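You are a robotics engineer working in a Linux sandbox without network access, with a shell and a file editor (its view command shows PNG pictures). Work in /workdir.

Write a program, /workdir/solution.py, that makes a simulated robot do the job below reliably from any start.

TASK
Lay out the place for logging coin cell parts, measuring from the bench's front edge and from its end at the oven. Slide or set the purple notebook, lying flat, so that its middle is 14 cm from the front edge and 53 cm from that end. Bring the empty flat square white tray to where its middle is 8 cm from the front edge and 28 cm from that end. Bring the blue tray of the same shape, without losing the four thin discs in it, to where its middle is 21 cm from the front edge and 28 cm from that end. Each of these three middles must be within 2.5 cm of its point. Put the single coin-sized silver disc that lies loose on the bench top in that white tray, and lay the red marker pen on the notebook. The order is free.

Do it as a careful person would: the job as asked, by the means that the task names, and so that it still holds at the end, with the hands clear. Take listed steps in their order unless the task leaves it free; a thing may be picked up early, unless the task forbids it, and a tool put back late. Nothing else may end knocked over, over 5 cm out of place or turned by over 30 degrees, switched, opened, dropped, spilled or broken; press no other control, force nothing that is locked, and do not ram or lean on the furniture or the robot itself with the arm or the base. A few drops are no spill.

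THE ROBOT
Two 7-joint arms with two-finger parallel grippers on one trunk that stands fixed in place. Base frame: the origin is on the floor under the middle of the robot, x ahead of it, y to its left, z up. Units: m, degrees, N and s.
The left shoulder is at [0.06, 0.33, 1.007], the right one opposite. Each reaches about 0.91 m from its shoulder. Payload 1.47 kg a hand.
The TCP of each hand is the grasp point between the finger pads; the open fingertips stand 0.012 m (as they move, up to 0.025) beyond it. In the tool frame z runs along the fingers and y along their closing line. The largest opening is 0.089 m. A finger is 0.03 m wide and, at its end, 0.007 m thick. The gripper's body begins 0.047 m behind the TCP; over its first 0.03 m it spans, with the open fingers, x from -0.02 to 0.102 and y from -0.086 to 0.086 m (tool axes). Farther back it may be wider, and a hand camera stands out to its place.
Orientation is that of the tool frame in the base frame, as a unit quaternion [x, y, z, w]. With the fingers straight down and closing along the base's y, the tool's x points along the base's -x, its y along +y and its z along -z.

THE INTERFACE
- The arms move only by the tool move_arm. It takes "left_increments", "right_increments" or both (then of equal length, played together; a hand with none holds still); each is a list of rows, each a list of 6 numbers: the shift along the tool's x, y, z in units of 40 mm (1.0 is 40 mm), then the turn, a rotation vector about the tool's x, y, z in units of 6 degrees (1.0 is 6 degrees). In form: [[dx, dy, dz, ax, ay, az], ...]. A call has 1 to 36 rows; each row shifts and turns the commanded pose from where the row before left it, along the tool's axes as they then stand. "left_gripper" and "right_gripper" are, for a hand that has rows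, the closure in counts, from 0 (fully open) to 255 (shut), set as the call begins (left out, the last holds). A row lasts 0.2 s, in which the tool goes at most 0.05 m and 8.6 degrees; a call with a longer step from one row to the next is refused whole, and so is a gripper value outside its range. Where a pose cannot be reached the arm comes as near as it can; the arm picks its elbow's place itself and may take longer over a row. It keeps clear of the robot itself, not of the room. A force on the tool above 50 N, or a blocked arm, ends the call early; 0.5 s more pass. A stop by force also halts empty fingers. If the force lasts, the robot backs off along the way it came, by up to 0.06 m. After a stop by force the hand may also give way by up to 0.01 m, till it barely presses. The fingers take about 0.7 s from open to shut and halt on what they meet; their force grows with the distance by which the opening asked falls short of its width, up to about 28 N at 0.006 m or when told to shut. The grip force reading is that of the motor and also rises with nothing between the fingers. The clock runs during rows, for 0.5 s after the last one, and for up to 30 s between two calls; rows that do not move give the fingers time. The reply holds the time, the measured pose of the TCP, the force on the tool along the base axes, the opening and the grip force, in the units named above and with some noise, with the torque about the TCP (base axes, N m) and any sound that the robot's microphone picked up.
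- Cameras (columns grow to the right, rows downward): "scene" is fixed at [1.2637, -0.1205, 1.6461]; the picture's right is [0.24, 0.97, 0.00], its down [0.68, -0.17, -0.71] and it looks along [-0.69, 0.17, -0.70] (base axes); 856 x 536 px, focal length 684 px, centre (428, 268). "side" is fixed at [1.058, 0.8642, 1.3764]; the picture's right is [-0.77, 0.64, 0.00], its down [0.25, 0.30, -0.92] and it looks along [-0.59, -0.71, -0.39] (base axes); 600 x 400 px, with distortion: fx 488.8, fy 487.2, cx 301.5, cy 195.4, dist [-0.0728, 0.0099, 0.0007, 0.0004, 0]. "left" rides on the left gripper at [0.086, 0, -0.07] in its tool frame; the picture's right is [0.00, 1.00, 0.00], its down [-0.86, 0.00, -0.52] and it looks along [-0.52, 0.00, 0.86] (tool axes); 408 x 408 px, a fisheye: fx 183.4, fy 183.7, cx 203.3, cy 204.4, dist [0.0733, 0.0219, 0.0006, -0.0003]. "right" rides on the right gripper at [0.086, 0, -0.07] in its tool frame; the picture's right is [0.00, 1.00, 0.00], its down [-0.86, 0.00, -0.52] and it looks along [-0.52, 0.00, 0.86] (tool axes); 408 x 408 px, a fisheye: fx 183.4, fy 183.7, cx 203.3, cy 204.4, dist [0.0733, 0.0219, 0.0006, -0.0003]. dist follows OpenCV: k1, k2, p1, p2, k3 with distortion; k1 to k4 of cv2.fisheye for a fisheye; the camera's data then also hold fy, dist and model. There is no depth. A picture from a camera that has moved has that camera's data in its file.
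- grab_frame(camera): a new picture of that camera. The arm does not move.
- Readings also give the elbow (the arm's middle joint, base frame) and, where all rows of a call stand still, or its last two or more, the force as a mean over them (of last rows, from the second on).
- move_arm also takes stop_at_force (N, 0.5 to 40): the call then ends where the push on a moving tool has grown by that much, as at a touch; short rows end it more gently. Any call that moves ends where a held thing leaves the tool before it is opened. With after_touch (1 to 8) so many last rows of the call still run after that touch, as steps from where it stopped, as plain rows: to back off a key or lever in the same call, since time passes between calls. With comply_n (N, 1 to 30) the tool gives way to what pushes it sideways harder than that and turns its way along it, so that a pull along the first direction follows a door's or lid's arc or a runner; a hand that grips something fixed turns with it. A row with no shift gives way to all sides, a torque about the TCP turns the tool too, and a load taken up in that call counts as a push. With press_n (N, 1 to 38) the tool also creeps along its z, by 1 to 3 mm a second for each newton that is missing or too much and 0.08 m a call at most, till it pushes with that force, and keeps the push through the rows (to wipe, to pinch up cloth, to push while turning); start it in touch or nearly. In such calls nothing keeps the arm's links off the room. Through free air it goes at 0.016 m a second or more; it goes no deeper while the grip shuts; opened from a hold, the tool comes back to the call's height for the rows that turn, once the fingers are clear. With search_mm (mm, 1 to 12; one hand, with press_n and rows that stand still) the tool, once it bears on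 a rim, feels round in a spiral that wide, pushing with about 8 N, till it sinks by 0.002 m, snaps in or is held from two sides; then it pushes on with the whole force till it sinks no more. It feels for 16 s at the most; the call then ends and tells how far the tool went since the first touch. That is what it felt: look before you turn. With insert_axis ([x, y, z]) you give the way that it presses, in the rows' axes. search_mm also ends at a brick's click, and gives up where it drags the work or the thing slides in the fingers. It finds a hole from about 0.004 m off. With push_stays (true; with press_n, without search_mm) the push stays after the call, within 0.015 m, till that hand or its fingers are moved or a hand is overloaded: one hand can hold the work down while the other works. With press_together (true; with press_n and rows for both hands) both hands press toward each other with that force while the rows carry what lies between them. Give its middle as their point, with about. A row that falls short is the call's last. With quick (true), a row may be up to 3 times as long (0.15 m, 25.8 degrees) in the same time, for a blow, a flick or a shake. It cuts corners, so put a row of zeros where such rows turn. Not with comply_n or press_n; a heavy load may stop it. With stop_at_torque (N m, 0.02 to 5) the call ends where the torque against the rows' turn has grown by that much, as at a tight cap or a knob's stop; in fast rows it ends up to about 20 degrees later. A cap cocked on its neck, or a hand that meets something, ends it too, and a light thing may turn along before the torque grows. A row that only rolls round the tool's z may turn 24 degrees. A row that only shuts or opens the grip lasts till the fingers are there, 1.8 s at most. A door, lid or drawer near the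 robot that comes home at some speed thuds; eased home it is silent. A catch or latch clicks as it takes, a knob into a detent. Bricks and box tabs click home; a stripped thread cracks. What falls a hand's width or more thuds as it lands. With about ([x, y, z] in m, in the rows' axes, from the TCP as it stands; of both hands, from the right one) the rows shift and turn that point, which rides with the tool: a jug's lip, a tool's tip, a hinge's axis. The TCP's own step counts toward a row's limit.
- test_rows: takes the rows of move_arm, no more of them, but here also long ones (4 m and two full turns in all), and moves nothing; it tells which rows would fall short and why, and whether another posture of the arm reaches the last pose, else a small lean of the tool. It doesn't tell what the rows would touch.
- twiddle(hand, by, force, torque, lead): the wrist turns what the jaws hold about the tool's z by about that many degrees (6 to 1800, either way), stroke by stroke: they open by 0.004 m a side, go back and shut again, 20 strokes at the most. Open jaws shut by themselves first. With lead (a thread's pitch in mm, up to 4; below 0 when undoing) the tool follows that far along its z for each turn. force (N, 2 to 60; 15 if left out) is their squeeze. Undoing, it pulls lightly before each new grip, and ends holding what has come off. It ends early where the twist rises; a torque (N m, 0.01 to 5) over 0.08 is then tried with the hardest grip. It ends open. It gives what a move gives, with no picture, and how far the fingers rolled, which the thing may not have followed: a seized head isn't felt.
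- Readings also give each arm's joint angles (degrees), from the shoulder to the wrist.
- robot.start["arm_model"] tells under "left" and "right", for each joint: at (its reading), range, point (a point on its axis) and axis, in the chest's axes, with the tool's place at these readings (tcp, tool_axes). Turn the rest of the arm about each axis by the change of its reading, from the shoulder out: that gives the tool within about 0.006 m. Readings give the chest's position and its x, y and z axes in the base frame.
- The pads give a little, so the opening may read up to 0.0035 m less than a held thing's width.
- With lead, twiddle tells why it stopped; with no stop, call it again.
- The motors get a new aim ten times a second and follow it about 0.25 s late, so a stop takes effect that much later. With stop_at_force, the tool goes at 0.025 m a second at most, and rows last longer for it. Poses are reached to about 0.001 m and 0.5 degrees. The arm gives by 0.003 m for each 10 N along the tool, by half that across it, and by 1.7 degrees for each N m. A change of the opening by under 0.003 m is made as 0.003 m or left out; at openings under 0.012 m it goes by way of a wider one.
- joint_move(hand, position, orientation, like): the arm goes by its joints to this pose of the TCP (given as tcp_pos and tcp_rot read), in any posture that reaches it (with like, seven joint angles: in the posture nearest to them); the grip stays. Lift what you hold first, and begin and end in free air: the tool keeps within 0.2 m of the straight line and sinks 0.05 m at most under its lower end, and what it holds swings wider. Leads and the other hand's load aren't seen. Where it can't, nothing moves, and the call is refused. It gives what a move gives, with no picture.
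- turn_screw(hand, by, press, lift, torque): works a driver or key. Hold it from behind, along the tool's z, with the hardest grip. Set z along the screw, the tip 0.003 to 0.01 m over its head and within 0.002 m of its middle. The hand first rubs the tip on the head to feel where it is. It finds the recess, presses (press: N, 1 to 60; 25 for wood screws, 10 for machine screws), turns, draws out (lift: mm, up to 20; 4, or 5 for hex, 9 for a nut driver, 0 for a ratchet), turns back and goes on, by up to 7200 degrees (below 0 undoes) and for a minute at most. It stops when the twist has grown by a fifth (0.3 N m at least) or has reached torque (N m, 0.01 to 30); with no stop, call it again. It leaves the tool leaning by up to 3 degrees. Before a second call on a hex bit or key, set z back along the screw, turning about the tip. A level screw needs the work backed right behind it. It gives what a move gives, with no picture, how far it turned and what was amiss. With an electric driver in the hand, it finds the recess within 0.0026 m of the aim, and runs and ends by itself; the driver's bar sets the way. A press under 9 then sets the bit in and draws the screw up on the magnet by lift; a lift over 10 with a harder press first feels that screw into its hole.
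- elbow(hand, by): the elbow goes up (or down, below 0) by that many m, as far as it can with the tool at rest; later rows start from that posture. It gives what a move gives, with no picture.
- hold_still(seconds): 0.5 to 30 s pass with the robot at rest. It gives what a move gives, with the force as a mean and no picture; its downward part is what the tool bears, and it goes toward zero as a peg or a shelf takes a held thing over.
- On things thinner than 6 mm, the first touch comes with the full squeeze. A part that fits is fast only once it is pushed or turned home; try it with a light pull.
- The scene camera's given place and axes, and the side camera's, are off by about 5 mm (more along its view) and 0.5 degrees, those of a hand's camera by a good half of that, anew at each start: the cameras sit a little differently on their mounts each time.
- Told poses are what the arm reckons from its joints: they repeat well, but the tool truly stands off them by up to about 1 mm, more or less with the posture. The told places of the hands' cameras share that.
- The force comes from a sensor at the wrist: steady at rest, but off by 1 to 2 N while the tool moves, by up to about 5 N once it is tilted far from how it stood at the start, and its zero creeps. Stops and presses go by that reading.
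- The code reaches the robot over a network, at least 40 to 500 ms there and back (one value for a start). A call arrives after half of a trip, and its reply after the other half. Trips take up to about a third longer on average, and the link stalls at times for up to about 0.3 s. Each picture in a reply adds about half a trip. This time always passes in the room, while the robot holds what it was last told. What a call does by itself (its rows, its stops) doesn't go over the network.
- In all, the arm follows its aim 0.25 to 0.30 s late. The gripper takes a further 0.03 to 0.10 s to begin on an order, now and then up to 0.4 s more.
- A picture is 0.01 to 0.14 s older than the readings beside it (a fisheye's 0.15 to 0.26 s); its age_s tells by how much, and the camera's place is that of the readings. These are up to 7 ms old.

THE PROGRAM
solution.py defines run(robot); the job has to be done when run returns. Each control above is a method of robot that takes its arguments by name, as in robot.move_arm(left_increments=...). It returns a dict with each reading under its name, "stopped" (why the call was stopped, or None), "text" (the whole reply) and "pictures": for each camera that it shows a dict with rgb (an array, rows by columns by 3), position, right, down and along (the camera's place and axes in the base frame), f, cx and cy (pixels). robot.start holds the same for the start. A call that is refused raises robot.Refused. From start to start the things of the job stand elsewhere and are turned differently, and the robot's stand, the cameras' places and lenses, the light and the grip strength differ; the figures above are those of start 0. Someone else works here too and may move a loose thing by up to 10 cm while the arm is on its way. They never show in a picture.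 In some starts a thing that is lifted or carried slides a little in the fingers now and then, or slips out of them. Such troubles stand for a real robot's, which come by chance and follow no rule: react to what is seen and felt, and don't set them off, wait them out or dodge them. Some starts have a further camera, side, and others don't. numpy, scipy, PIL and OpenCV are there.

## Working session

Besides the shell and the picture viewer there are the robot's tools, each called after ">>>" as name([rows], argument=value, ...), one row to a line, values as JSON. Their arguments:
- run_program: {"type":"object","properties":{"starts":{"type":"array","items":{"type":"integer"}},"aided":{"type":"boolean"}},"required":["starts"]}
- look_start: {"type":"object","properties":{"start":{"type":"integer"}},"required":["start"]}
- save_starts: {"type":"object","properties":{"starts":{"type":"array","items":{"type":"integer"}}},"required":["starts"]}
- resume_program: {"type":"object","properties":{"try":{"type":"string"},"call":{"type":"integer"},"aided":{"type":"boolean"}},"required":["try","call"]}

Start 0 reads:
time_s: 0.0
left_tcp_pos: [0.3838, 0.5658, 1.0994]
left_tcp_rot: [0.0, 1.0, 0.0, 0.0]
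left_wrist_force: [0.0, 0.0, 0.0]
left_wrist_torque: [0.0, 0.0, 0.0]
left_grip_width: 0.0888
left_finger_force: 0.1
left_joint angles: [-34.1, -14.8, -1.6, 110.6, -0.5, 84.2, 144.3]
left_elbow: [0.0391, 0.318, 1.304]
right_tcp_pos: [0.4436, -0.2369, 1.0846]
right_tcp_rot: [0.001, 1.0, -0.001, 0.0]
right_wrist_force: [0.0, 0.0, 0.0]
right_wrist_torque: [0.0, 0.0, 0.0]
right_grip_width: 0.0888
right_finger_force: 0.1
right_joint angles: [96.1, -42.2, -56.4, 111.8, -34.1, 94.1, -134.7]
right_elbow: [0.122, -0.4999, 1.2438]
chest position: [0.0002, 0.0, 1.007]
chest axes: [[1.0, -0.0002, 0.0], [0.0002, 1.0, 0.0], [0.0, 0.0, 1.0]]
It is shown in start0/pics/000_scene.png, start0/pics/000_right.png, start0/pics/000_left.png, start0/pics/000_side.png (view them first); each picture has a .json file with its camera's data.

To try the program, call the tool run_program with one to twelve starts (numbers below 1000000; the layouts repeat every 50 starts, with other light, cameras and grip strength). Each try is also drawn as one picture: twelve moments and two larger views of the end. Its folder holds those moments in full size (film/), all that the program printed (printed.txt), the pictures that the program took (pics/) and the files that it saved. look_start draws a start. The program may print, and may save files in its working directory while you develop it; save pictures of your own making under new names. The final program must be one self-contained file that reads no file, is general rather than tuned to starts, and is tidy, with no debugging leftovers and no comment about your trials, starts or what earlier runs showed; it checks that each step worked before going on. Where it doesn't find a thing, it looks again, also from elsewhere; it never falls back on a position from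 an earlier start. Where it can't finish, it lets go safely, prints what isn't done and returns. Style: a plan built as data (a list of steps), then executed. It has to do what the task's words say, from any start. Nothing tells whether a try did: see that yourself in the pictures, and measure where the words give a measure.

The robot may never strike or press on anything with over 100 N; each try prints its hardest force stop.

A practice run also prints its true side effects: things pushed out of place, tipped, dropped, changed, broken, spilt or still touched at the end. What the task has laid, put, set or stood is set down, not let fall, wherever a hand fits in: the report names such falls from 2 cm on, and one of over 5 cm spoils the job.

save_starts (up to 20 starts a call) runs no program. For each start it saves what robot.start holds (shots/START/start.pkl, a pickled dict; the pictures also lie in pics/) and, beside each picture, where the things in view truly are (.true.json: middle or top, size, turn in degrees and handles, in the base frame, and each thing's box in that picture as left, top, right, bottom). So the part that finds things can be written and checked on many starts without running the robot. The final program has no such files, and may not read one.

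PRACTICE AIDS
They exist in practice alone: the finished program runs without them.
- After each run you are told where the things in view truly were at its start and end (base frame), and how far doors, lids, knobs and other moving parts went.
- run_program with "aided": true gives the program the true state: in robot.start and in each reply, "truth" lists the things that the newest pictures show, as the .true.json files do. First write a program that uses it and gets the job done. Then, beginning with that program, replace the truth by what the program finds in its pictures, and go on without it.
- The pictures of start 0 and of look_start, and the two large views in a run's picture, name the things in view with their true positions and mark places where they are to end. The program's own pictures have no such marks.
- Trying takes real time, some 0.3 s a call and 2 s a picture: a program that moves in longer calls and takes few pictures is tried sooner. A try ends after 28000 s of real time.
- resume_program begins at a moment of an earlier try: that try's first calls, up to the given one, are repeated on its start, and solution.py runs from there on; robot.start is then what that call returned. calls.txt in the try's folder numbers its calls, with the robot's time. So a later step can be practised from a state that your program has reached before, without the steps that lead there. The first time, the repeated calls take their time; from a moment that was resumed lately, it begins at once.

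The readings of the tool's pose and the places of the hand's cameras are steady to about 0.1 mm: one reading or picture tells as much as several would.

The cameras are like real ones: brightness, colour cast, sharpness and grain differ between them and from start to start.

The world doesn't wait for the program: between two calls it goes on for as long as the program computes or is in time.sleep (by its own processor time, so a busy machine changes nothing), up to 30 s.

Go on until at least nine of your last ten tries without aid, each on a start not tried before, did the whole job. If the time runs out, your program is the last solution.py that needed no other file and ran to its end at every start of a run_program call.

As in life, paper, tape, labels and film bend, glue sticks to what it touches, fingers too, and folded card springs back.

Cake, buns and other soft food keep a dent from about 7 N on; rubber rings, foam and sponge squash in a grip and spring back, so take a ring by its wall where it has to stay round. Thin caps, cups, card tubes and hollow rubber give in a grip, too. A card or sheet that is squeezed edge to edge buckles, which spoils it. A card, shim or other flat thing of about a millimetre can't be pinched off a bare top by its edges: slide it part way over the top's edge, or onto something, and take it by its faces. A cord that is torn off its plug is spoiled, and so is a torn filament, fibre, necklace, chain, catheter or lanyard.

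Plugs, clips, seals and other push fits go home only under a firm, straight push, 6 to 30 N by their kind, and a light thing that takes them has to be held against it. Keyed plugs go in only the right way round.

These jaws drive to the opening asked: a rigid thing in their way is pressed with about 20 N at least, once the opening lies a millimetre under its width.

```bash
cd /workdir; ls -laR . | head -60; cat start0/pics/*.json; nproc; free -g; python3 -c "import cv2, scipy, numpy, sys; print(cv2.__version__, scipy.__version__, numpy.__version__, sys.version)"; pip list 2>/dev/null
```

```text
.:
total 16
drwxr-xr-x  4 agent agent 4096 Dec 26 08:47 .
drwxr-xr-x 22 root  root  4096 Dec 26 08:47 ..
drwxr-xr-x  2 agent agent 4096 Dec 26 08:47 pics
drwxr-xr-x  3 agent agent 4096 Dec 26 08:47 start0

./pics:
total 8
drwxr-xr-x 2 agent agent 4096 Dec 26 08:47 .
drwxr-xr-x 4 agent agent 4096 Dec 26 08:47 ..

./start0:
total 12
drwxr-xr-x 3 agent agent 4096 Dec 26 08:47 .
drwxr-xr-x 4 agent agent 4096 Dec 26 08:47 ..
drwxr-xr-x 2 agent agent 4096 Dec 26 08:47 pics

./start0/pics:
total 1616
drwxr-xr-x 2 agent agent   4096 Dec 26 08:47 .
drwxr-xr-x 3 agent agent   4096 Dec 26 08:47 ..
-rw-r--r-- 1 agent agent    272 Jan  1  1970 000_left.json
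-rw-r--r-- 1 agent agent 213432 Jan  1  1970 000_left.png
-rw-r--r-- 1 agent agent    273 Jan  1  1970 000_right.json
-rw-r--r-- 1 agent agent 267469 Jan  1  1970 000_right.png
-rw-r--r-- 1 agent agent    198 Jan  1  1970 000_scene.json
-rw-r--r-- 1 agent agent 749958 Jan  1  1970 000_scene.png
-rw-r--r-- 1 agent agent    274 Jan  1  1970 000_side.json
-rw-r--r-- 1 agent agent 388129 Jan  1  1970 000_side.png
{"position": [0.2962, 0.5658, 1.1694], "right": [0.0013, 1.0, 0.0004], "down": [0.8567, -0.0013, 0.5157], "along": [0.5157, -0.0002, -0.8567], "f": 183.4, "cx": 203.3, "cy": 204.4, "fy": 183.7, "dist": [0.0733, 0.0219, 0.0006, -0.0003], "model": "fisheye", "age_s": 0.214}{"position": [0.3568, -0.2372, 1.1547], "right": [0.001, 1.0, -0.0014], "down": [0.8567, -0.0001, 0.5159], "along": [0.5159, -0.0018, -0.8567], "f": 183.4, "cx": 203.3, "cy": 204.4, "fy": 183.7, "dist": [0.0733, 0.0219, 0.0006, -0.0003], "model": "fisheye", "age_s": 0.185}{"position": [1.2637, -0.1205, 1.6461], "right": [0.2425, 0.9702, 0.0], "down": [0.6816, -0.1704, -0.7116], "along": [-0.6904, 0.1726, -0.7026], "f": 683.5, "cx": 428.0, "cy": 268.0, "age_s": 0.034}{"position": [1.058, 0.8642, 1.3764], "right": [-0.7704, 0.6376, 0.0], "down": [0.247, 0.2984, -0.9219], "along": [-0.5878, -0.7102, -0.3874], "f": 488.8, "cx": 301.5, "cy": 195.4, "fy": 487.2, "dist": [-0.0728, 0.0099, 0.0007, 0.0004, 0], "model": "radial", "age_s": 0.035}2
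               total        used        free      shared  buff/cache   available
Mem:               3           0           3           0           0           3
Swap:              0           0           0
4.12.0 1.16.1 2.3.5 3.13.15 (main, Aug  5 2026, 12:25:43) [GCC 15.3.0]
```

View /workdir/start0/pics/000_scene.png

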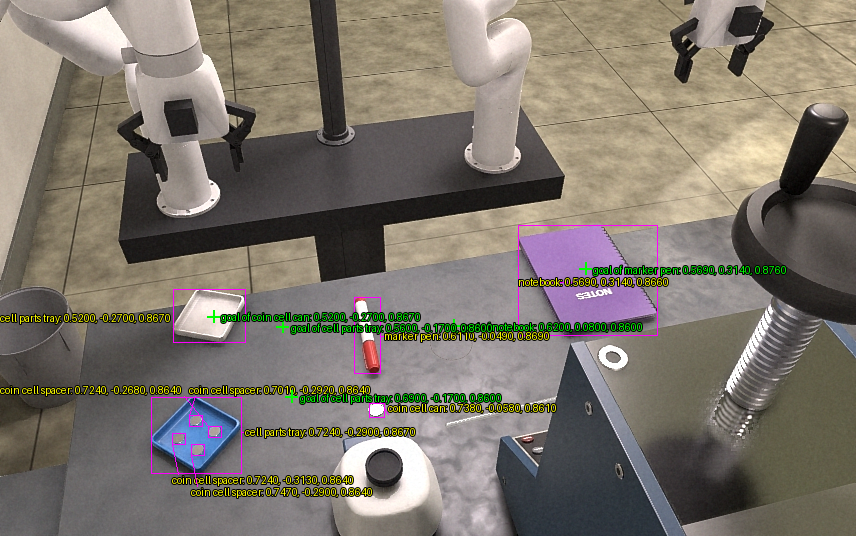

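View /workdir/start0/pics/000_right.png

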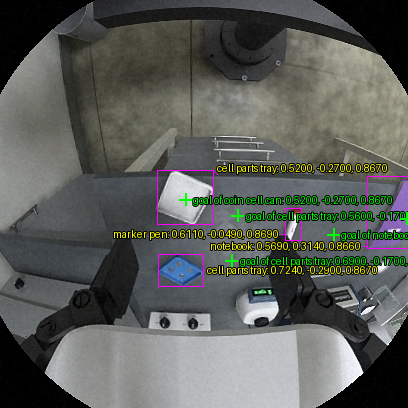

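View /workdir/start0/pics/000_left.png

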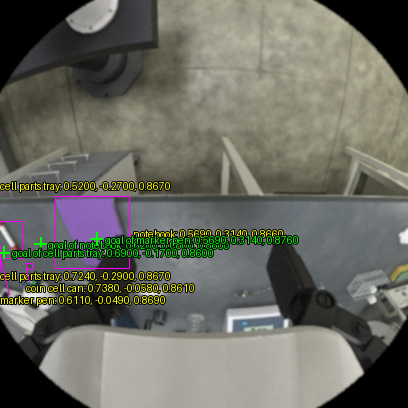

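View /workdir/start0/pics/000_side.png

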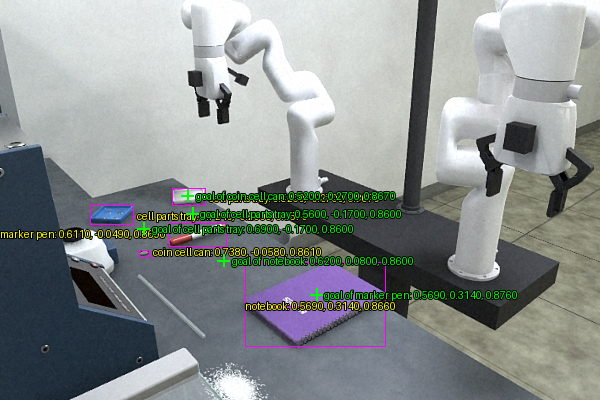

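>>> save_starts(starts=[0,1,2,3,4,5,6,7,8,9,10,11,12,13,14,15,16,17,18,19])

```text
shots/0: start.pkl, pics/000_scene.true.json, pics/000_right.true.json, pics/000_left.true.json, pics/000_side.true.json
shots/1: start.pkl, pics/000_scene.true.json, pics/000_right.true.json, pics/000_left.true.json, pics/000_side.true.json
shots/2: start.pkl, pics/000_scene.true.json, pics/000_right.true.json, pics/000_left.true.json, pics/000_side.true.json
shots/3: start.pkl, pics/000_scene.true.json, pics/000_right.true.json, pics/000_left.true.json, pics/000_side.true.json
shots/4: start.pkl, pics/000_scene.true.json, pics/000_right.true.json, pics/000_left.true.json, pics/000_side.true.json
shots/5: start.pkl, pics/000_scene.true.json, pics/000_right.true.json, pics/000_left.true.json, pics/000_side.true.json
shots/6: start.pkl, pics/000_scene.true.json, pics/000_right.true.json, pics/000_left.true.json, pics/000_side.true.json
shots/7: start.pkl, pics/000_scene.true.json, pics/000_right.true.json, pics/000_left.true.json, pics/000_side.true.json
shots/8: start.pkl, pics/000_scene.true.json, pics/000_right.true.json, pics/000_left.true.json, pics/000_side.true.json
shots/9: start.pkl, pics/000_scene.true.json, pics/000_right.true.json, pics/000_left.true.json, pics/000_side.true.json
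shots/10: start.pkl, pics/000_scene.true.json, pics/000_right.true.json, pics/000_left.true.json, pics/000_side.true.json
shots/11: start.pkl, pics/000_scene.true.json, pics/000_right.true.json, pics/000_left.true.json, pics/000_side.true.json
shots/12: start.pkl, pics/000_scene.true.json, pics/000_right.true.json, pics/000_left.true.json, pics/000_side.true.json
shots/13: start.pkl, pics/000_scene.true.json, pics/000_right.true.json, pics/000_left.true.json, pics/000_side.true.json
shots/14: start.pkl, pics/000_scene.true.json, pics/000_right.true.json, pics/000_left.true.json, pics/000_side.true.json
shots/15: start.pkl, pics/000_scene.true.json, pics/000_right.true.json, pics/000_left.true.json, pics/000_side.true.json
shots/16: start.pkl, pics/000_scene.true.json, pics/000_right.true.json, pics/000_left.true.json, pics/000_side.true.json
shots/17: start.pkl, pics/000_scene.true.json, pics/000_right.true.json, pics/000_left.true.json, pics/000_side.true.json
shots/18: start.pkl, pics/000_scene.true.json, pics/000_right.true.json, pics/000_left.true.json, pics/000_side.true.json
shots/19: start.pkl, pics/000_scene.true.json, pics/000_right.true.json, pics/000_left.true.json, pics/000_side.true.json
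```

```bash
cd /workdir; ls shots/0 shots/0/pics; for c in scene right left side; do cat shots/0/pics/000_$c.true.json; echo; done; python3 -c "
import pickle
d=pickle.load(open('shots/0/start.pkl','rb'))
for k,v in d.items():
    if k=='pictures':
        for c,p in v.items(): print(c,{a:(b if a!='rgb' else (b.shape,b.dtype)) for a,b in p.items()})
    else: print(k,repr(v))
"
```

```text
shots/0:
pics
start.pkl

shots/0/pics:
000_left.json
000_left.png
000_left.true.json
000_right.json
000_right.png
000_right.true.json
000_scene.json
000_scene.png
000_scene.true.json
000_side.json
000_side.png
000_side.true.json
{"time_s": 0.0, "things": [{"name": "notebook", "centre": [0.569, 0.314, 0.866], "size": [0.155, 0.21, 0.013], "yaw": -90.0, "tilt": 0, "foot_top_z": [0.86, 0.873], "box": [518, 225, 657, 335]}, {"name": "front strip of the bench", "top": [0.62, 0.6, 0.86], "size": [2.0, 0.24], "yaw": -90.0}, {"name": "cell parts tray", "centre": [0.52, -0.27, 0.867], "size": [0.085, 0.08, 0.014], "yaw": 154.0, "tilt": 0, "foot_top_z": [0.86, 0.874], "box": [173, 289, 245, 342]}, {"name": "cell parts tray", "centre": [0.724, -0.29, 0.867], "size": [0.085, 0.08, 0.014], "yaw": 46.0, "tilt": 0, "foot_top_z": [0.86, 0.874], "box": [151, 397, 241, 473]}, {"name": "coin cell can", "centre": [0.738, -0.058, 0.861], "size": [0.02, 0.02, 0.003], "yaw": 43.0, "tilt": 0, "foot_top_z": [0.86, 0.863], "box": [369, 403, 384, 417]}, {"name": "marker pen", "centre": [0.611, -0.049, 0.869], "size": [0.135, 0.02, 0.018], "yaw": -1.0, "tilt": 0, "foot_top_z": [0.86, 0.878], "box": [354, 297, 380, 373]}, {"name": "coin cell spacer", "centre": [0.701, -0.292, 0.864], "size": [0.016, 0.016, 0.001], "yaw": 46.0, "tilt": 0, "foot_top_z": [0.864, 0.865], "box": [189, 415, 202, 426]}, {"name": "coin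 cell spacer", "centre": [0.724, -0.268, 0.864], "size": [0.016, 0.016, 0.001], "yaw": 46.0, "tilt": 0, "foot_top_z": [0.864, 0.865], "box": [208, 426, 221, 437]}, {"name": "coin cell spacer", "centre": [0.724, -0.313, 0.864], "size": [0.016, 0.016, 0.001], "yaw": 46.0, "tilt": 0, "foot_top_z": [0.864, 0.865], "box": [172, 433, 185, 444]}, {"name": "coin cell spacer", "centre": [0.747, -0.29, 0.864], "size": [0.016, 0.016, 0.001], "yaw": 46.0, "tilt": 0, "foot_top_z": [0.864, 0.865], "box": [191, 444, 204, 455]}]}
{"time_s": 0.0, "things": [{"name": "notebook", "centre": [0.569, 0.314, 0.866], "size": [0.155, 0.21, 0.013], "yaw": -90.0, "tilt": 0, "foot_top_z": [0.86, 0.873], "box": [367, 176, 433, 248]}, {"name": "front strip of the bench", "top": [0.62, 0.6, 0.86], "size": [2.0, 0.24], "yaw": -90.0}, {"name": "cell parts tray", "centre": [0.52, -0.27, 0.867], "size": [0.085, 0.08, 0.014], "yaw": 154.0, "tilt": 0, "foot_top_z": [0.86, 0.874], "box": [157, 170, 213, 224]}, {"name": "cell parts tray", "centre": [0.724, -0.29, 0.867], "size": [0.085, 0.08, 0.014], "yaw": 46.0, "tilt": 0, "foot_top_z": [0.86, 0.874], "box": [158, 254, 203, 286]}, {"name": "coin cell can", "centre": [0.738, -0.058, 0.861], "size": [0.02, 0.02, 0.003], "yaw": 43.0, "tilt": 0, "foot_top_z": [0.86, 0.863]}, {"name": "marker pen", "centre": [0.611, -0.049, 0.869], "size": [0.135, 0.02, 0.018], "yaw": -1.0, "tilt": 0, "foot_top_z": [0.86, 0.878], "box": [285, 208, 301, 240]}, {"name": "coin cell spacer", "centre": [0.701, -0.292, 0.864], "size": [0.016, 0.016, 0.001], "yaw": 46.0, "tilt": 0, "foot_top_z": [0.864, 0.865]}, {"name": "coin cell spacer", "centre": [0.724, -0.268, 0.864], "size": [0.016, 0.016, 0.001], "yaw": 46.0, "tilt": 0, "foot_top_z": [0.864, 0.865]}, {"name": "coin cell spacer",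 "centre": [0.724, -0.313, 0.864], "size": [0.016, 0.016, 0.001], "yaw": 46.0, "tilt": 0, "foot_top_z": [0.864, 0.865]}, {"name": "coin cell spacer", "centre": [0.747, -0.29, 0.864], "size": [0.016, 0.016, 0.001], "yaw": 46.0, "tilt": 0, "foot_top_z": [0.864, 0.865]}]}
{"time_s": 0.0, "things": [{"name": "notebook", "centre": [0.569, 0.314, 0.866], "size": [0.155, 0.21, 0.013], "yaw": -90.0, "tilt": 0, "foot_top_z": [0.86, 0.873], "box": [55, 196, 129, 268]}, {"name": "front strip of the bench", "top": [0.62, 0.6, 0.86], "size": [2.0, 0.24], "yaw": -90.0}, {"name": "cell parts tray", "centre": [0.52, -0.27, 0.867], "size": [0.085, 0.08, 0.014], "yaw": 154.0, "tilt": 0, "foot_top_z": [0.86, 0.874], "box": [-32, 209, -26, 228]}, {"name": "cell parts tray", "centre": [0.724, -0.29, 0.867], "size": [0.085, 0.08, 0.014], "yaw": 46.0, "tilt": 0, "foot_top_z": [0.86, 0.874], "box": [-20, 245, 0, 269]}, {"name": "coin cell can", "centre": [0.738, -0.058, 0.861], "size": [0.02, 0.02, 0.003], "yaw": 43.0, "tilt": 0, "foot_top_z": [0.86, 0.863], "box": [26, 263, 32, 269]}, {"name": "marker pen", "centre": [0.611, -0.049, 0.869], "size": [0.135, 0.02, 0.018], "yaw": -1.0, "tilt": 0, "foot_top_z": [0.86, 0.878], "box": [-3, 221, 22, 258]}, {"name": "coin cell spacer", "centre": [0.701, -0.292, 0.864], "size": [0.016, 0.016, 0.001], "yaw": 46.0, "tilt": 0, "foot_top_z": [0.864, 0.865]}, {"name": "coin cell spacer", "centre": [0.724, -0.268, 0.864], "size": [0.016, 0.016, 0.001], "yaw": 46.0, "tilt": 0, "foot_top_z": [0.864, 0.865]}, {"name": "coin cell spacer", "centre": [0.724, -0.313, 0.864], "size": [0.016, 0.016, 0.001], "yaw": 46.0, "tilt": 0, "foot_top_z": [0.864, 0.865]}, {"name": "coin cell spacer", "centre": [0.747, -0.29, 0.864], "size": [0.016, 0.016, 0.001], "yaw": 46.0, "tilt":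 0, "foot_top_z": [0.864, 0.865]}]}
{"time_s": 0.0, "things": [{"name": "notebook", "centre": [0.569, 0.314, 0.866], "size": [0.155, 0.21, 0.013], "yaw": -90.0, "tilt": 0, "foot_top_z": [0.86, 0.873], "box": [245, 262, 385, 346]}, {"name": "front strip of the bench", "top": [0.62, 0.6, 0.86], "size": [2.0, 0.24], "yaw": -90.0}, {"name": "cell parts tray", "centre": [0.52, -0.27, 0.867], "size": [0.085, 0.08, 0.014], "yaw": 154.0, "tilt": 0, "foot_top_z": [0.86, 0.874], "box": [172, 188, 205, 205]}, {"name": "cell parts tray", "centre": [0.724, -0.29, 0.867], "size": [0.085, 0.08, 0.014], "yaw": 46.0, "tilt": 0, "foot_top_z": [0.86, 0.874], "box": [90, 205, 133, 224]}, {"name": "coin cell can", "centre": [0.738, -0.058, 0.861], "size": [0.02, 0.02, 0.003], "yaw": 43.0, "tilt": 0, "foot_top_z": [0.86, 0.863], "box": [139, 250, 149, 256]}, {"name": "marker pen", "centre": [0.611, -0.049, 0.869], "size": [0.135, 0.02, 0.018], "yaw": -1.0, "tilt": 0, "foot_top_z": [0.86, 0.878], "box": [169, 223, 226, 246]}, {"name": "coin cell spacer", "centre": [0.701, -0.292, 0.864], "size": [0.016, 0.016, 0.001], "yaw": 46.0, "tilt": 0, "foot_top_z": [0.864, 0.865]}, {"name": "coin cell spacer", "centre": [0.724, -0.268, 0.864], "size": [0.016, 0.016, 0.001], "yaw": 46.0, "tilt": 0, "foot_top_z": [0.864, 0.865]}, {"name": "coin cell spacer", "centre": [0.724, -0.313, 0.864], "size": [0.016, 0.016, 0.001], "yaw": 46.0, "tilt": 0, "foot_top_z": [0.864, 0.865]}, {"name": "coin cell spacer", "centre": [0.747, -0.29, 0.864], "size": [0.016, 0.016, 0.001], "yaw": 46.0, "tilt": 0, "foot_top_z": [0.864, 0.865]}]}
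stopped None
text 'time_s: 0.0\nleft_tcp_pos: [0.3838, 0.5658, 1.0994]\nleft_tcp_rot: [0.0, 1.0, 0.0, 0.0]\nleft_wrist_force: [0.0, 0.0, 0.0]\nleft_wrist_torque: [0.0, 0.0, 0.0]\nleft_grip_width: 0.0888\nleft_finger_force: 0.1\nleft_joint angles: [-34.1, -14.8, -1.6, 110.6, -0.5, 84.2, 144.3]\nleft_elbow: [0.0391, 0.318, 1.304]\nright_tcp_pos: [0.4436, -0.2369, 1.0846]\nright_tcp_rot: [0.001, 1.0, -0.001, 0.0]\nright_wrist_force: [0.0, 0.0, 0.0]\nright_wrist_torque: [0.0, 0.0, 0.0]\nright_grip_width: 0.0888\nright_finger_force: 0.1\nright_joint angles: [96.1, -42.2, -56.4, 111.8, -34.1, 94.1, -134.7]\nright_elbow: [0.122, -0.4999, 1.2438]\nchest position: [0.0002, 0.0, 1.007]\nchest axes: [[1.0, -0.0002, 0.0], [0.0002, 1.0, 0.0], [0.0, 0.0, 1.0]]'
time_s 0.0
left_tcp_pos [0.3838, 0.5658, 1.0994]
left_tcp_rot [0.0, 1.0, 0.0, 0.0]
left_wrist_force [0.0, 0.0, 0.0]
left_wrist_torque [0.0, 0.0, 0.0]
left_grip_width 0.0888
left_finger_force 0.1
left_joint angles [-34.1, -14.8, -1.6, 110.6, -0.5, 84.2, 144.3]
left_elbow [0.0391, 0.318, 1.304]
right_tcp_pos [0.4436, -0.2369, 1.0846]
right_tcp_rot [0.001, 1.0, -0.001, 0.0]
right_wrist_force [0.0, 0.0, 0.0]
right_wrist_torque [0.0, 0.0, 0.0]
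right_grip_width 0.0888
right_finger_force 0.1
right_joint angles [96.1, -42.2, -56.4, 111.8, -34.1, 94.1, -134.7]
right_elbow [0.122, -0.4999, 1.2438]
chest position [0.0002, 0.0, 1.007]
chest axes [[1.0, -0.0002, 0.0], [0.0002, 1.0, 0.0], [0.0, 0.0, 1.0]]
scene {'position': array([ 1.2637, -0.1205,  1.6461]), 'right': array([0.2425, 0.9702, 0.    ]), 'down': array([ 0.6816, -0.1704, -0.7116]), 'along': array([-0.6904,  0.1726, -0.7026]), 'f': 683.5, 'cx': 428.0, 'cy': 268.0, 'age_s': 0.034, 'rgb': ((536, 856, 3), dtype('uint8'))}
right {'position': array([ 0.3568, -0.2372,  1.1547]), 'right': array([ 0.001 ,  1.    , -0.0014]), 'down': array([ 8.567e-01, -1.000e-04,  5.159e-01]), 'along': array([ 0.5159, -0.0018, -0.8567]), 'f': 183.4, 'cx': 203.3, 'cy': 204.4, 'fy': 183.7, 'dist': array([ 0.0733,  0.0219,  0.0006, -0.0003]), 'model': 'fisheye', 'age_s': 0.185, 'rgb': ((408, 408, 3), dtype('uint8'))}
left {'position': array([0.2962, 0.5658, 1.1694]), 'right': array([1.3e-03, 1.0e+00, 4.0e-04]), 'down': array([ 0.8567, -0.0013,  0.5157]), 'along': array([ 5.157e-01, -2.000e-04, -8.567e-01]), 'f': 183.4, 'cx': 203.3, 'cy': 204.4, 'fy': 183.7, 'dist': array([ 0.0733,  0.0219,  0.0006, -0.0003]), 'model': 'fisheye', 'age_s': 0.214, 'rgb': ((408, 408, 3), dtype('uint8'))}
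side {'position': array([1.058 , 0.8642, 1.3764]), 'right': array([-0.7704,  0.6376,  0.    ]), 'down': array([ 0.247 ,  0.2984, -0.9219]), 'along': array([-0.5878, -0.7102, -0.3874]), 'f': 488.8, 'cx': 301.5, 'cy': 195.4, 'fy': 487.2, 'dist': array([-0.0728,  0.0099,  0.0007,  0.0004,  0.    ]), 'model': 'radial', 'age_s': 0.035, 'rgb': ((400, 600, 3), dtype('uint8'))}
arm_model {'left': {'at': [-34.11, -14.82, -1.63, 110.59, -0.48, 84.23, 144.33], 'range': [[-175.0, 175.0], [-116.0, 118.0], [-175.0, 175.0], [-3.0, 181.0], [-175.0, 175.0], [-95.0, 178.0], [-175.0, 175.0]], 'point': [[0.06, 0.33, 0.0], [0.06, 0.33, 0.0], [-0.002, 0.288, 0.2833], [0.0391, 0.3177, 0.2967], [0.3221, 0.5213, 0.3393], [0.3221, 0.5213, 0.3393], [0.3838, 0.5656, 0.2423]], 'axis': [[0.0, 0.0, -1.0], [-0.5607, 0.828, 0.0], [0.2117, 0.1434, -0.9668], [-0.5833, 0.8122, -0.0073], [-0.8085, -0.5798, 0.1007], [-0.5826, 0.8127, 0.001], [0.0008, -0.0007, 1.0]], 'slides': [False, False, False, False, False, False, False], 'tcp': [0.3836, 0.5657, 0.0925], 'tool_axes': [[-1.0, 0.0007, 0.0008], [0.0007, 1.0, 0.0007], [-0.0008, 0.0007, -1.0]]}, 'right': {'at': [96.11, -42.17, -56.42, 111.8, -34.13, 94.07, -134.69], 'range': [[-175.0, 175.0], [-116.0, 118.0], [-175.0, 175.0], [-3.0, 181.0], [-175.0, 175.0], [-95.0, 178.0], [-175.0, 175.0]], 'point': [[0.06, -0.33, 0.0], [0.06, -0.33, 0.0], [0.0809, -0.5256, 0.2172], [0.1221, -0.4995, 0.2366], [0.3903, -0.2906, 0.3245], [0.3903, -0.2906, 0.3245], [0.4437, -0.2367, 0.2274]], 'axis': [[0.0, 0.0, 1.0], [-0.9943, -0.1065, 0.0], [0.0715, -0.6675, 0.7411], [-0.6157, 0.5551, 0.5593], [0.7021, 0.7087, 0.0695], [-0.7104, 0.7038, -0.0005], [-0.0007, -0.0014, -1.0]], 'slides': [False, False, False, False, False, False, False], 'tcp': [0.4436, -0.2369, 0.0776], 'tool_axes':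 [[-1.0, 0.0008, 0.0007], [0.0008, 1.0, -0.0014], [-0.0007, -0.0014, -1.0]]}}
```

>>> save_starts(starts=[20,21,22,23,24,25,26,27,28,29])

```text
shots/20: start.pkl, pics/000_scene.true.json, pics/000_right.true.json, pics/000_left.true.json, pics/000_side.true.json
shots/21: start.pkl, pics/000_scene.true.json, pics/000_right.true.json, pics/000_left.true.json, pics/000_side.true.json
shots/22: start.pkl, pics/000_scene.true.json, pics/000_right.true.json, pics/000_left.true.json, pics/000_side.true.json
shots/23: start.pkl, pics/000_scene.true.json, pics/000_right.true.json, pics/000_left.true.json, pics/000_side.true.json
shots/24: start.pkl, pics/000_scene.true.json, pics/000_right.true.json, pics/000_left.true.json, pics/000_side.true.json
shots/25: start.pkl, pics/000_scene.true.json, pics/000_right.true.json, pics/000_left.true.json, pics/000_side.true.json
shots/26: start.pkl, pics/000_scene.true.json, pics/000_right.true.json, pics/000_left.true.json, pics/000_side.true.json
shots/27: start.pkl, pics/000_scene.true.json, pics/000_right.true.json, pics/000_left.true.json, pics/000_side.true.json
shots/28: start.pkl, pics/000_scene.true.json, pics/000_right.true.json, pics/000_left.true.json, pics/000_side.true.json
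shots/29: start.pkl, pics/000_scene.true.json, pics/000_right.true.json, pics/000_left.true.json, pics/000_side.true.json
```

```bash
cd /workdir; mkdir -p dev; cat > dev/summ.py <<'E'
import json,pickle,glob,os,sys
for s in sorted(int(os.path.basename(p)) for p in glob.glob('shots/*')):
    d=pickle.load(open(f'shots/{s}/start.pkl','rb'))
    T={}
    for f in glob.glob(f'shots/{s}/pics/*.true.json'):
        for t in json.load(open(f))['things']:
            T[(t['name'],tuple(t.get('centre',t.get('top'))))]=t
    print('==',s,list(d['pictures']),'L',d['left_tcp_pos'],'R',d['right_tcp_pos'],'chest',d['chest position'],'scene',d['pictures']['scene']['position'],d['pictures']['scene']['along'],d['pictures']['scene']['f'])
    for k,t in T.items():
        if 'spacer' in k[0]: continue
        print('    ',k[0],k[1],t['size'],t['yaw'])
E
python3 dev/summ.py
```

```text
== 0 ['scene', 'right', 'left', 'side'] L [0.3838, 0.5658, 1.0994] R [0.4436, -0.2369, 1.0846] chest [0.0002, 0.0, 1.007] scene [ 1.2637 -0.1205  1.6461] [-0.6904  0.1726 -0.7026] 683.5
     notebook (0.569, 0.314, 0.866) [0.155, 0.21, 0.013] -90.0
     front strip of the bench (0.62, 0.6, 0.86) [2.0, 0.24] -90.0
     cell parts tray (0.52, -0.27, 0.867) [0.085, 0.08, 0.014] 154.0
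     cell parts tray (0.724, -0.29, 0.867) [0.085, 0.08, 0.014] 46.0
     coin cell can (0.738, -0.058, 0.861) [0.02, 0.02, 0.003] 43.0
     marker pen (0.611, -0.049, 0.869) [0.135, 0.02, 0.018] -1.0
== 1 ['scene', 'right', 'left', 'side'] L [0.4107, 0.2138, 1.0582] R [0.3621, -0.1487, 1.1468] chest [-0.0001, 0.0, 1.0069] scene [ 0.9977 -0.4307  1.6564] [-0.4303  0.4843 -0.7618] 490.9
     notebook (0.655, 0.518, 0.866) [0.155, 0.21, 0.013] -90.0
     front strip of the bench (0.67, 0.65, 0.86) [2.0, 0.24] -90.0
     cell parts tray (0.608, -0.206, 0.867) [0.085, 0.08, 0.014] 115.0
     cell parts tray (0.76, -0.235, 0.867) [0.085, 0.08, 0.014] -101.0
     coin cell can (0.79, -0.014, 0.861) [0.02, 0.02, 0.003] 82.0
     marker pen (0.691, -0.031, 0.869) [0.135, 0.02, 0.018] -3.0
== 2 ['scene', 'right', 'left', 'side'] L [0.3465, 0.1819, 1.1256] R [0.3501, -0.176, 1.1568] chest [0.0, 0.0001, 1.007] scene [ 1.1629 -0.3386  1.6011] [-0.5683  0.4158 -0.71  ] 542.8
     notebook (0.676, 0.522, 0.866) [0.155, 0.21, 0.013] -90.0
     front strip of the bench (0.67, 0.65, 0.86) [2.0, 0.24] -90.0
     cell parts tray (0.613, -0.22, 0.867) [0.085, 0.08, 0.014] -88.0
     cell parts tray (0.77, -0.217, 0.867) [0.085, 0.08, 0.014] 111.0
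     coin cell can (0.772, -0.005, 0.861) [0.02, 0.02, 0.003] -9.0
     marker pen (0.61, -0.015, 0.869) [0.135, 0.02, 0.018] -15.0
== 3 ['scene', 'right', 'left', 'side'] L [0.4398, 0.1444, 1.0543] R [0.3937, -0.2429, 1.0924] chest [0.0001, -0.0001, 1.0069] scene [ 1.1378 -0.3799  1.5028] [-0.6692  0.4001 -0.6261] 573.9
     notebook (0.506, 0.379, 0.866) [0.155, 0.21, 0.013] -90.0
     front strip of the bench (0.57, 0.6, 0.86) [2.0, 0.24] -90.0
     cell parts tray (0.576, -0.325, 0.867) [0.085, 0.08, 0.014] 168.0
     cell parts tray (0.688, -0.282, 0.867) [0.085, 0.08, 0.014] -5.0
     coin cell can (0.599, -0.248, 0.861) [0.02, 0.02, 0.003] 10.0
     marker pen (0.566, -0.093, 0.869) [0.135, 0.02, 0.018] -179.0
     stirring rod (0.73, 0.15, 0.863) [0.25, 0.007, 0.007] -88.0Traceback (most recent call last):
  File "/workdir/dev/summ.py", line 11, in <module>
    print('    ',k[0],k[1],t['size'],t['yaw'])
                           ~^^^^^^^^
KeyError: 'size'
```

```bash
cd /workdir; sed -i "s/t\['size'\],t\['yaw'\]/t.get('size'),t.get('yaw'),{a:b for a,b in t.items() if a not in ('size','yaw','name','centre','top','box','tilt','foot_top_z')} or ''/" dev/summ.py; python3 dev/summ.py | sed 's/\[0.085, 0.08, 0.014\]//; s/\[0.155, 0.21, 0.013\]//; s/\[0.02, 0.02, 0.003\]//; s/\[0.135, 0.02, 0.018\]//; s/chest [^]]*\]//; s/.scene., .right., .left.//' | tail -n +28
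```

```text
     marker pen (0.566, -0.093, 0.869)  -179.0 
     stirring rod (0.73, 0.15, 0.863) [0.25, 0.007, 0.007] -88.0 
     pellet press power button (0.83, 0.095, 0.955) None None {'handles': [[0.828, 0.095, 0.956]], 'moves': 'slides', 'axis': [0.61, 0.0, -0.79], 'now': -0.0, 'shut_open': [0.0, 0.002]}
     pellet press release button (0.857, 0.095, 0.976) None None {'handles': [[0.856, 0.095, 0.978]], 'moves': 'slides', 'axis': [0.61, 0.0, -0.79], 'now': -0.0, 'shut_open': [0.0, 0.002]}
== 4 [, 'side'] L [0.3715, 0.1231, 1.1099] R [0.3633, -0.1459, 1.114]  scene [ 1.1129 -0.3453  1.4527] [-0.6794  0.4224 -0.6   ] 621.7
     notebook (0.56, 0.328, 0.866)  -90.0 
     front strip of the bench (0.57, 0.7, 0.86) [2.0, 0.24] -90.0 
     cell parts tray (0.528, -0.249, 0.867)  -22.0 
     cell parts tray (0.646, -0.23, 0.867)  80.0 
     coin cell can (0.643, 0.006, 0.861)  178.0 
     marker pen (0.51, 0.035, 0.869)  -15.0 
== 5 [, 'side'] L [0.3795, 0.5713, 1.0792] R [0.3326, -0.2067, 1.1397]  scene [0.7619 0.8816 1.5491] [-0.35   -0.7617 -0.5453] 736.3
     notebook (0.593, 0.216, 0.866)  -90.0 
     front strip of the bench (0.57, 0.65, 0.86) [2.0, 0.24] -90.0 
     cell parts tray (0.483, -0.254, 0.867)  -147.0 
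     cell parts tray (0.648, -0.291, 0.867)  62.0 
     coin cell can (0.63, -0.02, 0.861)  -90.0 
     marker pen (0.51, -0.015, 0.869)  -15.0 
== 6 [, 'side'] L [0.3677, 0.135, 1.1444] R [0.3661, -0.1392, 1.1224]  scene [1.2074 0.063  1.6344] [-0.707   0.0304 -0.7066] 736.3
     notebook (0.57, 0.437, 0.866)  -90.0 
     front strip of the bench (0.62, 0.65, 0.86) [2.0, 0.24] -90.0 
     cell parts tray (0.557, -0.271, 0.867)  -170.0 
     cell parts tray (0.698, -0.23, 0.867)  144.0 
     coin cell can (0.737, -0.025, 0.861)  134.0 
     marker pen (0.56, -0.015, 0.869)  -15.0 
== 7 [, 'side'] L [0.3469, 0.6093, 1.0928] R [0.421, -0.191, 1.0858]  scene [0.8052 0.9446 1.5374] [-0.348  -0.7278 -0.591 ] 736.3
     notebook (0.676, 0.4, 0.866)  -90.0 
     front strip of the bench (0.67, 0.7, 0.86) [2.0, 0.24] -90.0 
     cell parts tray (0.633, -0.172, 0.867)  -175.0 
     cell parts tray (0.749, -0.187, 0.867)  -163.0 
     coin cell can (0.772, 0.008, 0.861)  104.0 
     marker pen (0.61, 0.035, 0.869)  -15.0 
== 8 [, 'side'] L [0.37, 0.1274, 1.1471] R [0.3484, -0.1783, 1.1119]  scene [0.867  0.5939 1.6579] [-0.3555 -0.5579 -0.7499] 656.4
     notebook (0.622, 0.337, 0.866)  -90.0 
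     front strip of the bench (0.67, 0.65, 0.86) [2.0, 0.24] -90.0 
     cell parts tray (0.581, -0.289, 0.867)  60.0 
     cell parts tray (0.781, -0.277, 0.867)  -1.0 
     coin cell can (0.724, -0.051, 0.861)  -16.0 
     marker pen (0.592, -0.023, 0.869)  -179.0 
== 9 [, 'side'] L [0.4597, 0.6576, 1.0652] R [0.3517, -0.1711, 1.0942]  scene [1.1165 0.7475 1.6337] [-0.5911 -0.536  -0.6027] 716.2
     notebook (0.652, 0.272, 0.866)  -90.0 
     front strip of the bench (0.62, 0.65, 0.86) [2.0, 0.24] -90.0 
     cell parts tray (0.564, -0.207, 0.867)  -29.0 
     cell parts tray (0.75, -0.258, 0.867)  143.0 
     coin cell can (0.668, -0.007, 0.861)  160.0 
     marker pen (0.56, -0.015, 0.869)  -15.0 
     teaspoon (0.79, 0.78, 0.867) [0.14, 0.029, 0.014] -86.0 {'handles': [[0.789, 0.799, 0.867]]}
== 10 [, 'side'] L [0.3848, 0.0722, 1.0983] R [0.3525, -0.1703, 1.123]  scene [ 1.3387 -0.2138  1.9718] [-0.6107  0.1536 -0.7768] 736.3
     notebook (0.563, 0.325, 0.866)  -90.0 
     front strip of the bench (0.62, 0.6, 0.86) [2.0, 0.24] -90.0 
     cell parts tray (0.592, -0.353, 0.867)  -79.0 
     cell parts tray (0.714, -0.327, 0.867)  -21.0 
     coin cell can (0.659, -0.068, 0.861)  120.0 
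     marker pen (0.56, -0.065, 0.869)  -15.0 
== 11 [, 'side'] L [0.4582, 0.6586, 1.0992] R [0.3501, -0.1746, 1.1158]  scene [0.9066 0.7489 1.7343] [-0.4378 -0.5462 -0.7141] 736.3
     notebook (0.63, 0.231, 0.866)  -90.0 
     front strip of the bench (0.62, 0.65, 0.86) [2.0, 0.24] -90.0 
     cell parts tray (0.566, -0.2, 0.867)  -71.0 
     cell parts tray (0.705, -0.221, 0.867)  11.0 
     coin cell can (0.745, -0.005, 0.861)  -41.0 
     marker pen (0.577, -0.005, 0.869)  3.0 
     teaspoon (0.79, 0.78, 0.867) [0.14, 0.029, 0.014] -86.0 {'handles': [[0.789, 0.799, 0.867]]}
== 12 [, 'side'] L [0.3746, 0.1139, 1.0783] R [0.3666, -0.1377, 1.1024]  scene [ 0.6441 -0.6182  1.5474] [-0.2106  0.6926 -0.6899] 521.1
     notebook (0.603, 0.39, 0.866)  -90.0 
     front strip of the bench (0.57, 0.65, 0.86) [2.0, 0.24] -90.0 
     cell parts tray (0.497, -0.276, 0.867)  145.0 
     cell parts tray (0.632, -0.253, 0.867)  177.0 
     coin cell can (0.44, 0.14, 0.861)  -74.0 
     marker pen (0.51, -0.015, 0.869)  -15.0 
     stirring rod (0.73, 0.2, 0.863) [0.25, 0.007, 0.007] -88.0 
== 13 [, 'side'] L [0.3691, 0.1316, 1.1118] R [0.4421, -0.2344, 1.0928]  scene [0.8265 0.6865 1.6338] [-0.3182 -0.5955 -0.7377] 615.6
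     notebook (0.659, 0.384, 0.866)  -90.0 
     front strip of the bench (0.62, 0.6, 0.86) [2.0, 0.24] -90.0 
     cell parts tray (0.54, -0.258, 0.867)  -126.0 
     cell parts tray (0.688, -0.314, 0.867)  -43.0 
     coin cell can (0.739, -0.07, 0.861)  -19.0 
     marker pen (0.544, -0.07, 0.869)  178.0 
== 14 [, 'side'] L [0.4358, 0.1567, 1.0634] R [0.3776, -0.2676, 1.1233]  scene [ 1.1038 -0.2866  1.7235] [-0.5126  0.2925 -0.8073] 540.9
     notebook (0.644, 0.385, 0.866)  -90.0 
     front strip of the bench (0.62, 0.6, 0.86) [2.0, 0.24] -90.0 
     cell parts tray (0.534, -0.271, 0.867)  -55.0 
     cell parts tray (0.74, -0.323, 0.867)  -119.0 
     coin cell can (0.709, -0.076, 0.861)  -147.0 
     marker pen (0.588, -0.065, 0.869)  175.0 
     stirring rod (0.78, 0.15, 0.863) [0.25, 0.007, 0.007] -88.0 
== 15 [, 'side'] L [0.3765, 0.5757, 1.0867] R [0.3456, -0.1843, 1.1137]  scene [ 1.3575 -0.1226  1.8786] [-0.6707  0.1872 -0.7177] 736.3
     notebook (0.524, 0.227, 0.866)  -90.0 
     front strip of the bench (0.57, 0.65, 0.86) [2.0, 0.24] -90.0 
     cell parts tray (0.51, -0.24, 0.867)  -90.0 
     cell parts tray (0.626, -0.21, 0.867)  -175.0 
     coin cell can (0.673, -0.018, 0.861)  -43.0 
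     marker pen (0.489, -0.05, 0.869)  179.0 
== 16 [, 'side'] L [0.3357, 0.2022, 1.1635] R [0.3608, -0.1522, 1.127]  scene [0.6713 0.8562 1.6431] [-0.1952 -0.6195 -0.7603] 540.5
     notebook (0.61, 0.555, 0.866)  -90.0 
     front strip of the bench (0.62, 0.7, 0.86) [2.0, 0.24] -90.0 
     cell parts tray (0.569, -0.231, 0.867)  69.0 
     cell parts tray (0.68, -0.19, 0.867)  -90.0 
     coin cell can (0.71, 0.002, 0.861)  -159.0 
     marker pen (0.56, 0.035, 0.869)  -15.0 
== 17 [, 'side'] L [0.4284, 0.1745, 1.0616] R [0.4349, -0.2518, 1.0596]  scene [ 0.9317 -0.4015  1.712 ] [-0.3998  0.4238 -0.8127] 481.4
     notebook (0.586, 0.42, 0.866)  -90.0 
     front strip of the bench (0.62, 0.65, 0.86) [2.0, 0.24] -90.0 
     cell parts tray (0.518, -0.271, 0.867)  -94.0 
     cell parts tray (0.712, -0.275, 0.867)  167.0 
     coin cell can (0.667, -0.011, 0.861)  -58.0 
     marker pen (0.546, -0.018, 0.869)  160.0 
     stirring rod (0.78, 0.2, 0.863) [0.25, 0.007, 0.007] -88.0 
== 18 [, 'side'] L [0.4263, 0.1811, 1.0769] R [0.4285, -0.2629, 1.1331]  scene [0.9864 0.0475 1.6646] [-0.6012 -0.0158 -0.7989] 736.3
     notebook (0.536, 0.293, 0.866)  -90.0 
     front strip of the bench (0.57, 0.65, 0.86) [2.0, 0.24] -90.0 
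     cell parts tray (0.506, -0.223, 0.867)  147.0 
     cell parts tray (0.629, -0.2, 0.867)  -4.0 
     coin cell can (0.672, -0.038, 0.861)  129.0 
     marker pen (0.51, -0.015, 0.869)  -15.0 
     stirring rod (0.73, 0.2, 0.863) [0.25, 0.007, 0.007] -88.0 
     pellet press power button (0.83, 0.145, 0.955) None None {'handles': [[0.828, 0.145, 0.956]], 'moves': 'slides', 'axis': [0.61, 0.0, -0.79], 'now': -0.0, 'shut_open': [0.0, 0.002]}
     pellet press release button (0.857, 0.145, 0.976) None None {'handles': [[0.856, 0.145, 0.978]], 'moves': 'slides', 'axis': [0.61, 0.0, -0.79], 'now': -0.0, 'shut_open': [0.0, 0.002]}
== 19 [, 'side'] L [0.3461, 0.1834, 1.1259] R [0.3629, -0.1479, 1.1578]  scene [0.839  0.9224 1.4655] [-0.3779 -0.7476 -0.5461] 647.9
     notebook (0.583, 0.498, 0.866)  -90.0 
     front strip of the bench (0.62, 0.7, 0.86) [2.0, 0.24] -90.0 
     cell parts tray (0.534, -0.169, 0.867)  -176.0 
     cell parts tray (0.69, -0.205, 0.867)  18.0 
     coin cell can (0.725, 0.028, 0.861)  -39.0 
     marker pen (0.539, 0.027, 0.869)  -164.0 
== 20 [, 'side'] L [0.4265, 0.1796, 1.0697] R [0.3556, -0.1638, 1.0988]  scene [1.3141 0.0516 2.1058] [-0.5388  0.0908 -0.8375] 736.3
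     notebook (0.634, 0.566, 0.866)  -90.0 
     front strip of the bench (0.62, 0.7, 0.86) [2.0, 0.24] -90.0 
     cell parts tray (0.543, -0.226, 0.867)  102.0 
     cell parts tray (0.723, -0.23, 0.867)  42.0 
     coin cell can (0.71, 0.017, 0.861)  78.0 
     marker pen (0.56, 0.035, 0.869)  -15.0 
     stirring rod (0.78, 0.25, 0.863) [0.25, 0.007, 0.007] -88.0 
== 21 [, 'side'] L [0.4191, 0.1966, 1.0785] R [0.3415, -0.1903, 1.1554]  scene [1.0097 0.7712 1.5074] [-0.538  -0.6222 -0.5687] 669.2
     notebook (0.589, 0.478, 0.866)  -90.0 
     front strip of the bench (0.57, 0.65, 0.86) [2.0, 0.24] -90.0 
     cell parts tray (0.553, -0.246, 0.867)  75.0 
     cell parts tray (0.681, -0.266, 0.867)  -18.0 
     coin cell can (0.606, -0.035, 0.861)  156.0 
     marker pen (0.51, -0.015, 0.869)  -15.0 
     stirring rod (0.73, 0.2, 0.863) [0.25, 0.007, 0.007] -88.0 
     pellet press power button (0.83, 0.145, 0.955) None None {'handles': [[0.828, 0.145, 0.956]], 'moves': 'slides', 'axis': [0.61, 0.0, -0.79], 'now': -0.0, 'shut_open': [0.0, 0.002]}
== 22 [, 'side'] L [0.3566, 0.5987, 1.1246] R [0.4382, -0.2443, 1.0599]  scene [1.0621 0.6964 1.6496] [-0.5801 -0.5278 -0.6204] 668.5
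     notebook (0.613, 0.222, 0.866)  -90.0 
     front strip of the bench (0.67, 0.7, 0.86) [2.0, 0.24] -90.0 
     cell parts tray (0.597, -0.161, 0.867)  103.0 
     cell parts tray (0.798, -0.178, 0.867)  98.0 
     coin cell can (0.781, 0.0, 0.861)  101.0 
     marker pen (0.687, 0.004, 0.869)  2.0 
== 23 [, 'side'] L [0.3486, 0.6079, 1.1591] R [0.3677, -0.1358, 1.1109]  scene [0.9516 0.6571 1.716 ] [-0.4956 -0.4329 -0.753 ] 702.7
     notebook (0.618, 0.418, 0.866)  -90.0 
     front strip of the bench (0.62, 0.7, 0.86) [2.0, 0.24] -90.0 
     cell parts tray (0.535, -0.203, 0.867)  -114.0 
     cell parts tray (0.661, -0.245, 0.867)  -35.0 
     coin cell can (0.726, 0.031, 0.861)  -180.0 
     marker pen (0.56, 0.035, 0.869)  -15.0 
== 24 [, 'side'] L [0.4277, 0.1773, 1.0779] R [0.3547, -0.166, 1.095]  scene [ 1.2386 -0.2887  1.5717] [-0.6544  0.3262 -0.6822] 572.3
     notebook (0.604, 0.389, 0.866)  -90.0 
     front strip of the bench (0.67, 0.65, 0.86) [2.0, 0.24] -90.0 
     cell parts tray (0.631, -0.279, 0.867)  134.0 
     cell parts tray (0.772, -0.27, 0.867)  50.0 
     coin cell can (0.791, -0.003, 0.861)  15.0 
     marker pen (0.543, 0.081, 0.869)  90.0 
== 25 [, 'side'] L [0.3933, 0.5516, 1.1095] R [0.4322, -0.2334, 1.0855]  scene [1.1391 0.7612 1.9316] [-0.5229 -0.4996 -0.6906] 736.3
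     notebook (0.561, 0.188, 0.866)  -90.0 
     front strip of the bench (0.62, 0.6, 0.86) [2.0, 0.24] -90.0 
     cell parts tray (0.525, -0.305, 0.867)  -29.0 
     cell parts tray (0.694, -0.273, 0.867)  -98.0 
     coin cell can (0.656, -0.084, 0.861)  49.0 
     marker pen (0.56, -0.065, 0.869)  -15.0 
== 26 [, 'side'] L [0.4577, 0.659, 1.0627] R [0.3516, -0.1711, 1.1512]  scene [ 1.1428 -0.2822  1.6395] [-0.5748  0.3446 -0.7422] 602.7
     notebook (0.649, 0.248, 0.866)  -90.0 
     front strip of the bench (0.67, 0.65, 0.86) [2.0, 0.24] -90.0 
     cell parts tray (0.591, -0.218, 0.867)  11.0 
     cell parts tray (0.742, -0.213, 0.867)  -6.0 
     coin cell can (0.79, -0.007, 0.861)  12.0 
     marker pen (0.61, -0.015, 0.869)  -15.0 
     teaspoon (0.84, 0.78, 0.867) [0.14, 0.029, 0.014] -86.0 {'handles': [[0.839, 0.799, 0.867]]}
== 27 [, 'side'] L [0.3762, 0.1089, 1.0852] R [0.3524, -0.172, 1.1498]  scene [ 1.0356 -0.35    1.6727] [-0.5032  0.3943 -0.769 ] 520.1
     notebook (0.576, 0.426, 0.866)  -90.0 
     front strip of the bench (0.57, 0.6, 0.86) [2.0, 0.24] -90.0 
     cell parts tray (0.501, -0.27, 0.867)  138.0 
     cell parts tray (0.659, -0.3, 0.867)  62.0 
     coin cell can (0.7, -0.017, 0.861)  -50.0 
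     marker pen (0.551, -0.055, 0.869)  174.0 
     stirring rod (0.73, 0.15, 0.863) [0.25, 0.007, 0.007] -88.0 
== 28 [, 'side'] L [0.3789, 0.0978, 1.0939] R [0.3478, -0.1796, 1.1076]  scene [0.6803 0.6175 1.6554] [-0.2284 -0.5909 -0.7737] 632.6
     notebook (0.593, 0.3, 0.866)  -90.0 
     front strip of the bench (0.57, 0.6, 0.86) [2.0, 0.24] -90.0 
     cell parts tray (0.478, -0.313, 0.867)  -174.0 
     cell parts tray (0.649, -0.313, 0.867)  -142.0 
     coin cell can (0.674, -0.08, 0.861)  -112.0 
     marker pen (0.494, -0.059, 0.869)  -7.0 
     stirring rod (0.73, 0.15, 0.863) [0.25, 0.007, 0.007] -88.0 
== 29 [, 'side'] L [0.4576, 0.6596, 1.1033] R [0.4449, -0.2273, 1.0961]  scene [ 1.2176 -0.1262  1.6833] [-0.6253  0.2395 -0.7427] 675.6
     notebook (0.65, 0.328, 0.866)  -90.0 
     front strip of the bench (0.62, 0.65, 0.86) [2.0, 0.24] -90.0 
     cell parts tray (0.538, -0.211, 0.867)  108.0 
     cell parts tray (0.691, -0.261, 0.867)  55.0 
     coin cell can (0.716, -0.019, 0.861)  25.0 
     marker pen (0.56, -0.015, 0.869)  -15.0 
     teaspoon (0.79, 0.78, 0.867) [0.14, 0.029, 0.014] -86.0 {'handles': [[0.789, 0.799, 0.867]]}
```

```bash
cd /workdir; cat > dev/mont.py <<'E'
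import cv2,numpy as np,sys
def mont(files,cols,out,scale=1.0,labels=None):
    ims=[cv2.imread(f) if isinstance(f,str) else f for f in files]
    ims=[cv2.resize(i,None,fx=scale,fy=scale,interpolation=cv2.INTER_AREA if scale<1 else cv2.INTER_CUBIC) for i in ims]
    h=max(i.shape[0] for i in ims); w=max(i.shape[1] for i in ims)
    rows=(len(ims)+cols-1)//cols
    M=np.zeros((rows*h,cols*w,3),np.uint8)
    for k,i in enumerate(ims):
        r,c=divmod(k,cols); M[r*h:r*h+i.shape[0],c*w:c*w+i.shape[1]]=i
        if labels: cv2.putText(M,str(labels[k]),(c*w+5,r*h+20),0,0.6,(0,255,255),2)
    cv2.imwrite(out,M)
if __name__=='__main__':
    cam=sys.argv[1]; ss=eval(sys.argv[2]); cols=int(sys.argv[3]); sc=float(sys.argv[4])
    mont([f'shots/{s}/pics/000_{cam}.png' for s in ss],cols,sys.argv[5],sc,list(ss))
E
python3 dev/mont.py scene "range(1,10)" 3 0.75 dev/m1.png;  python3 dev/mont.py scene "range(10,19)" 3 0.75 dev/m2.png
```

```text
(no output)
```

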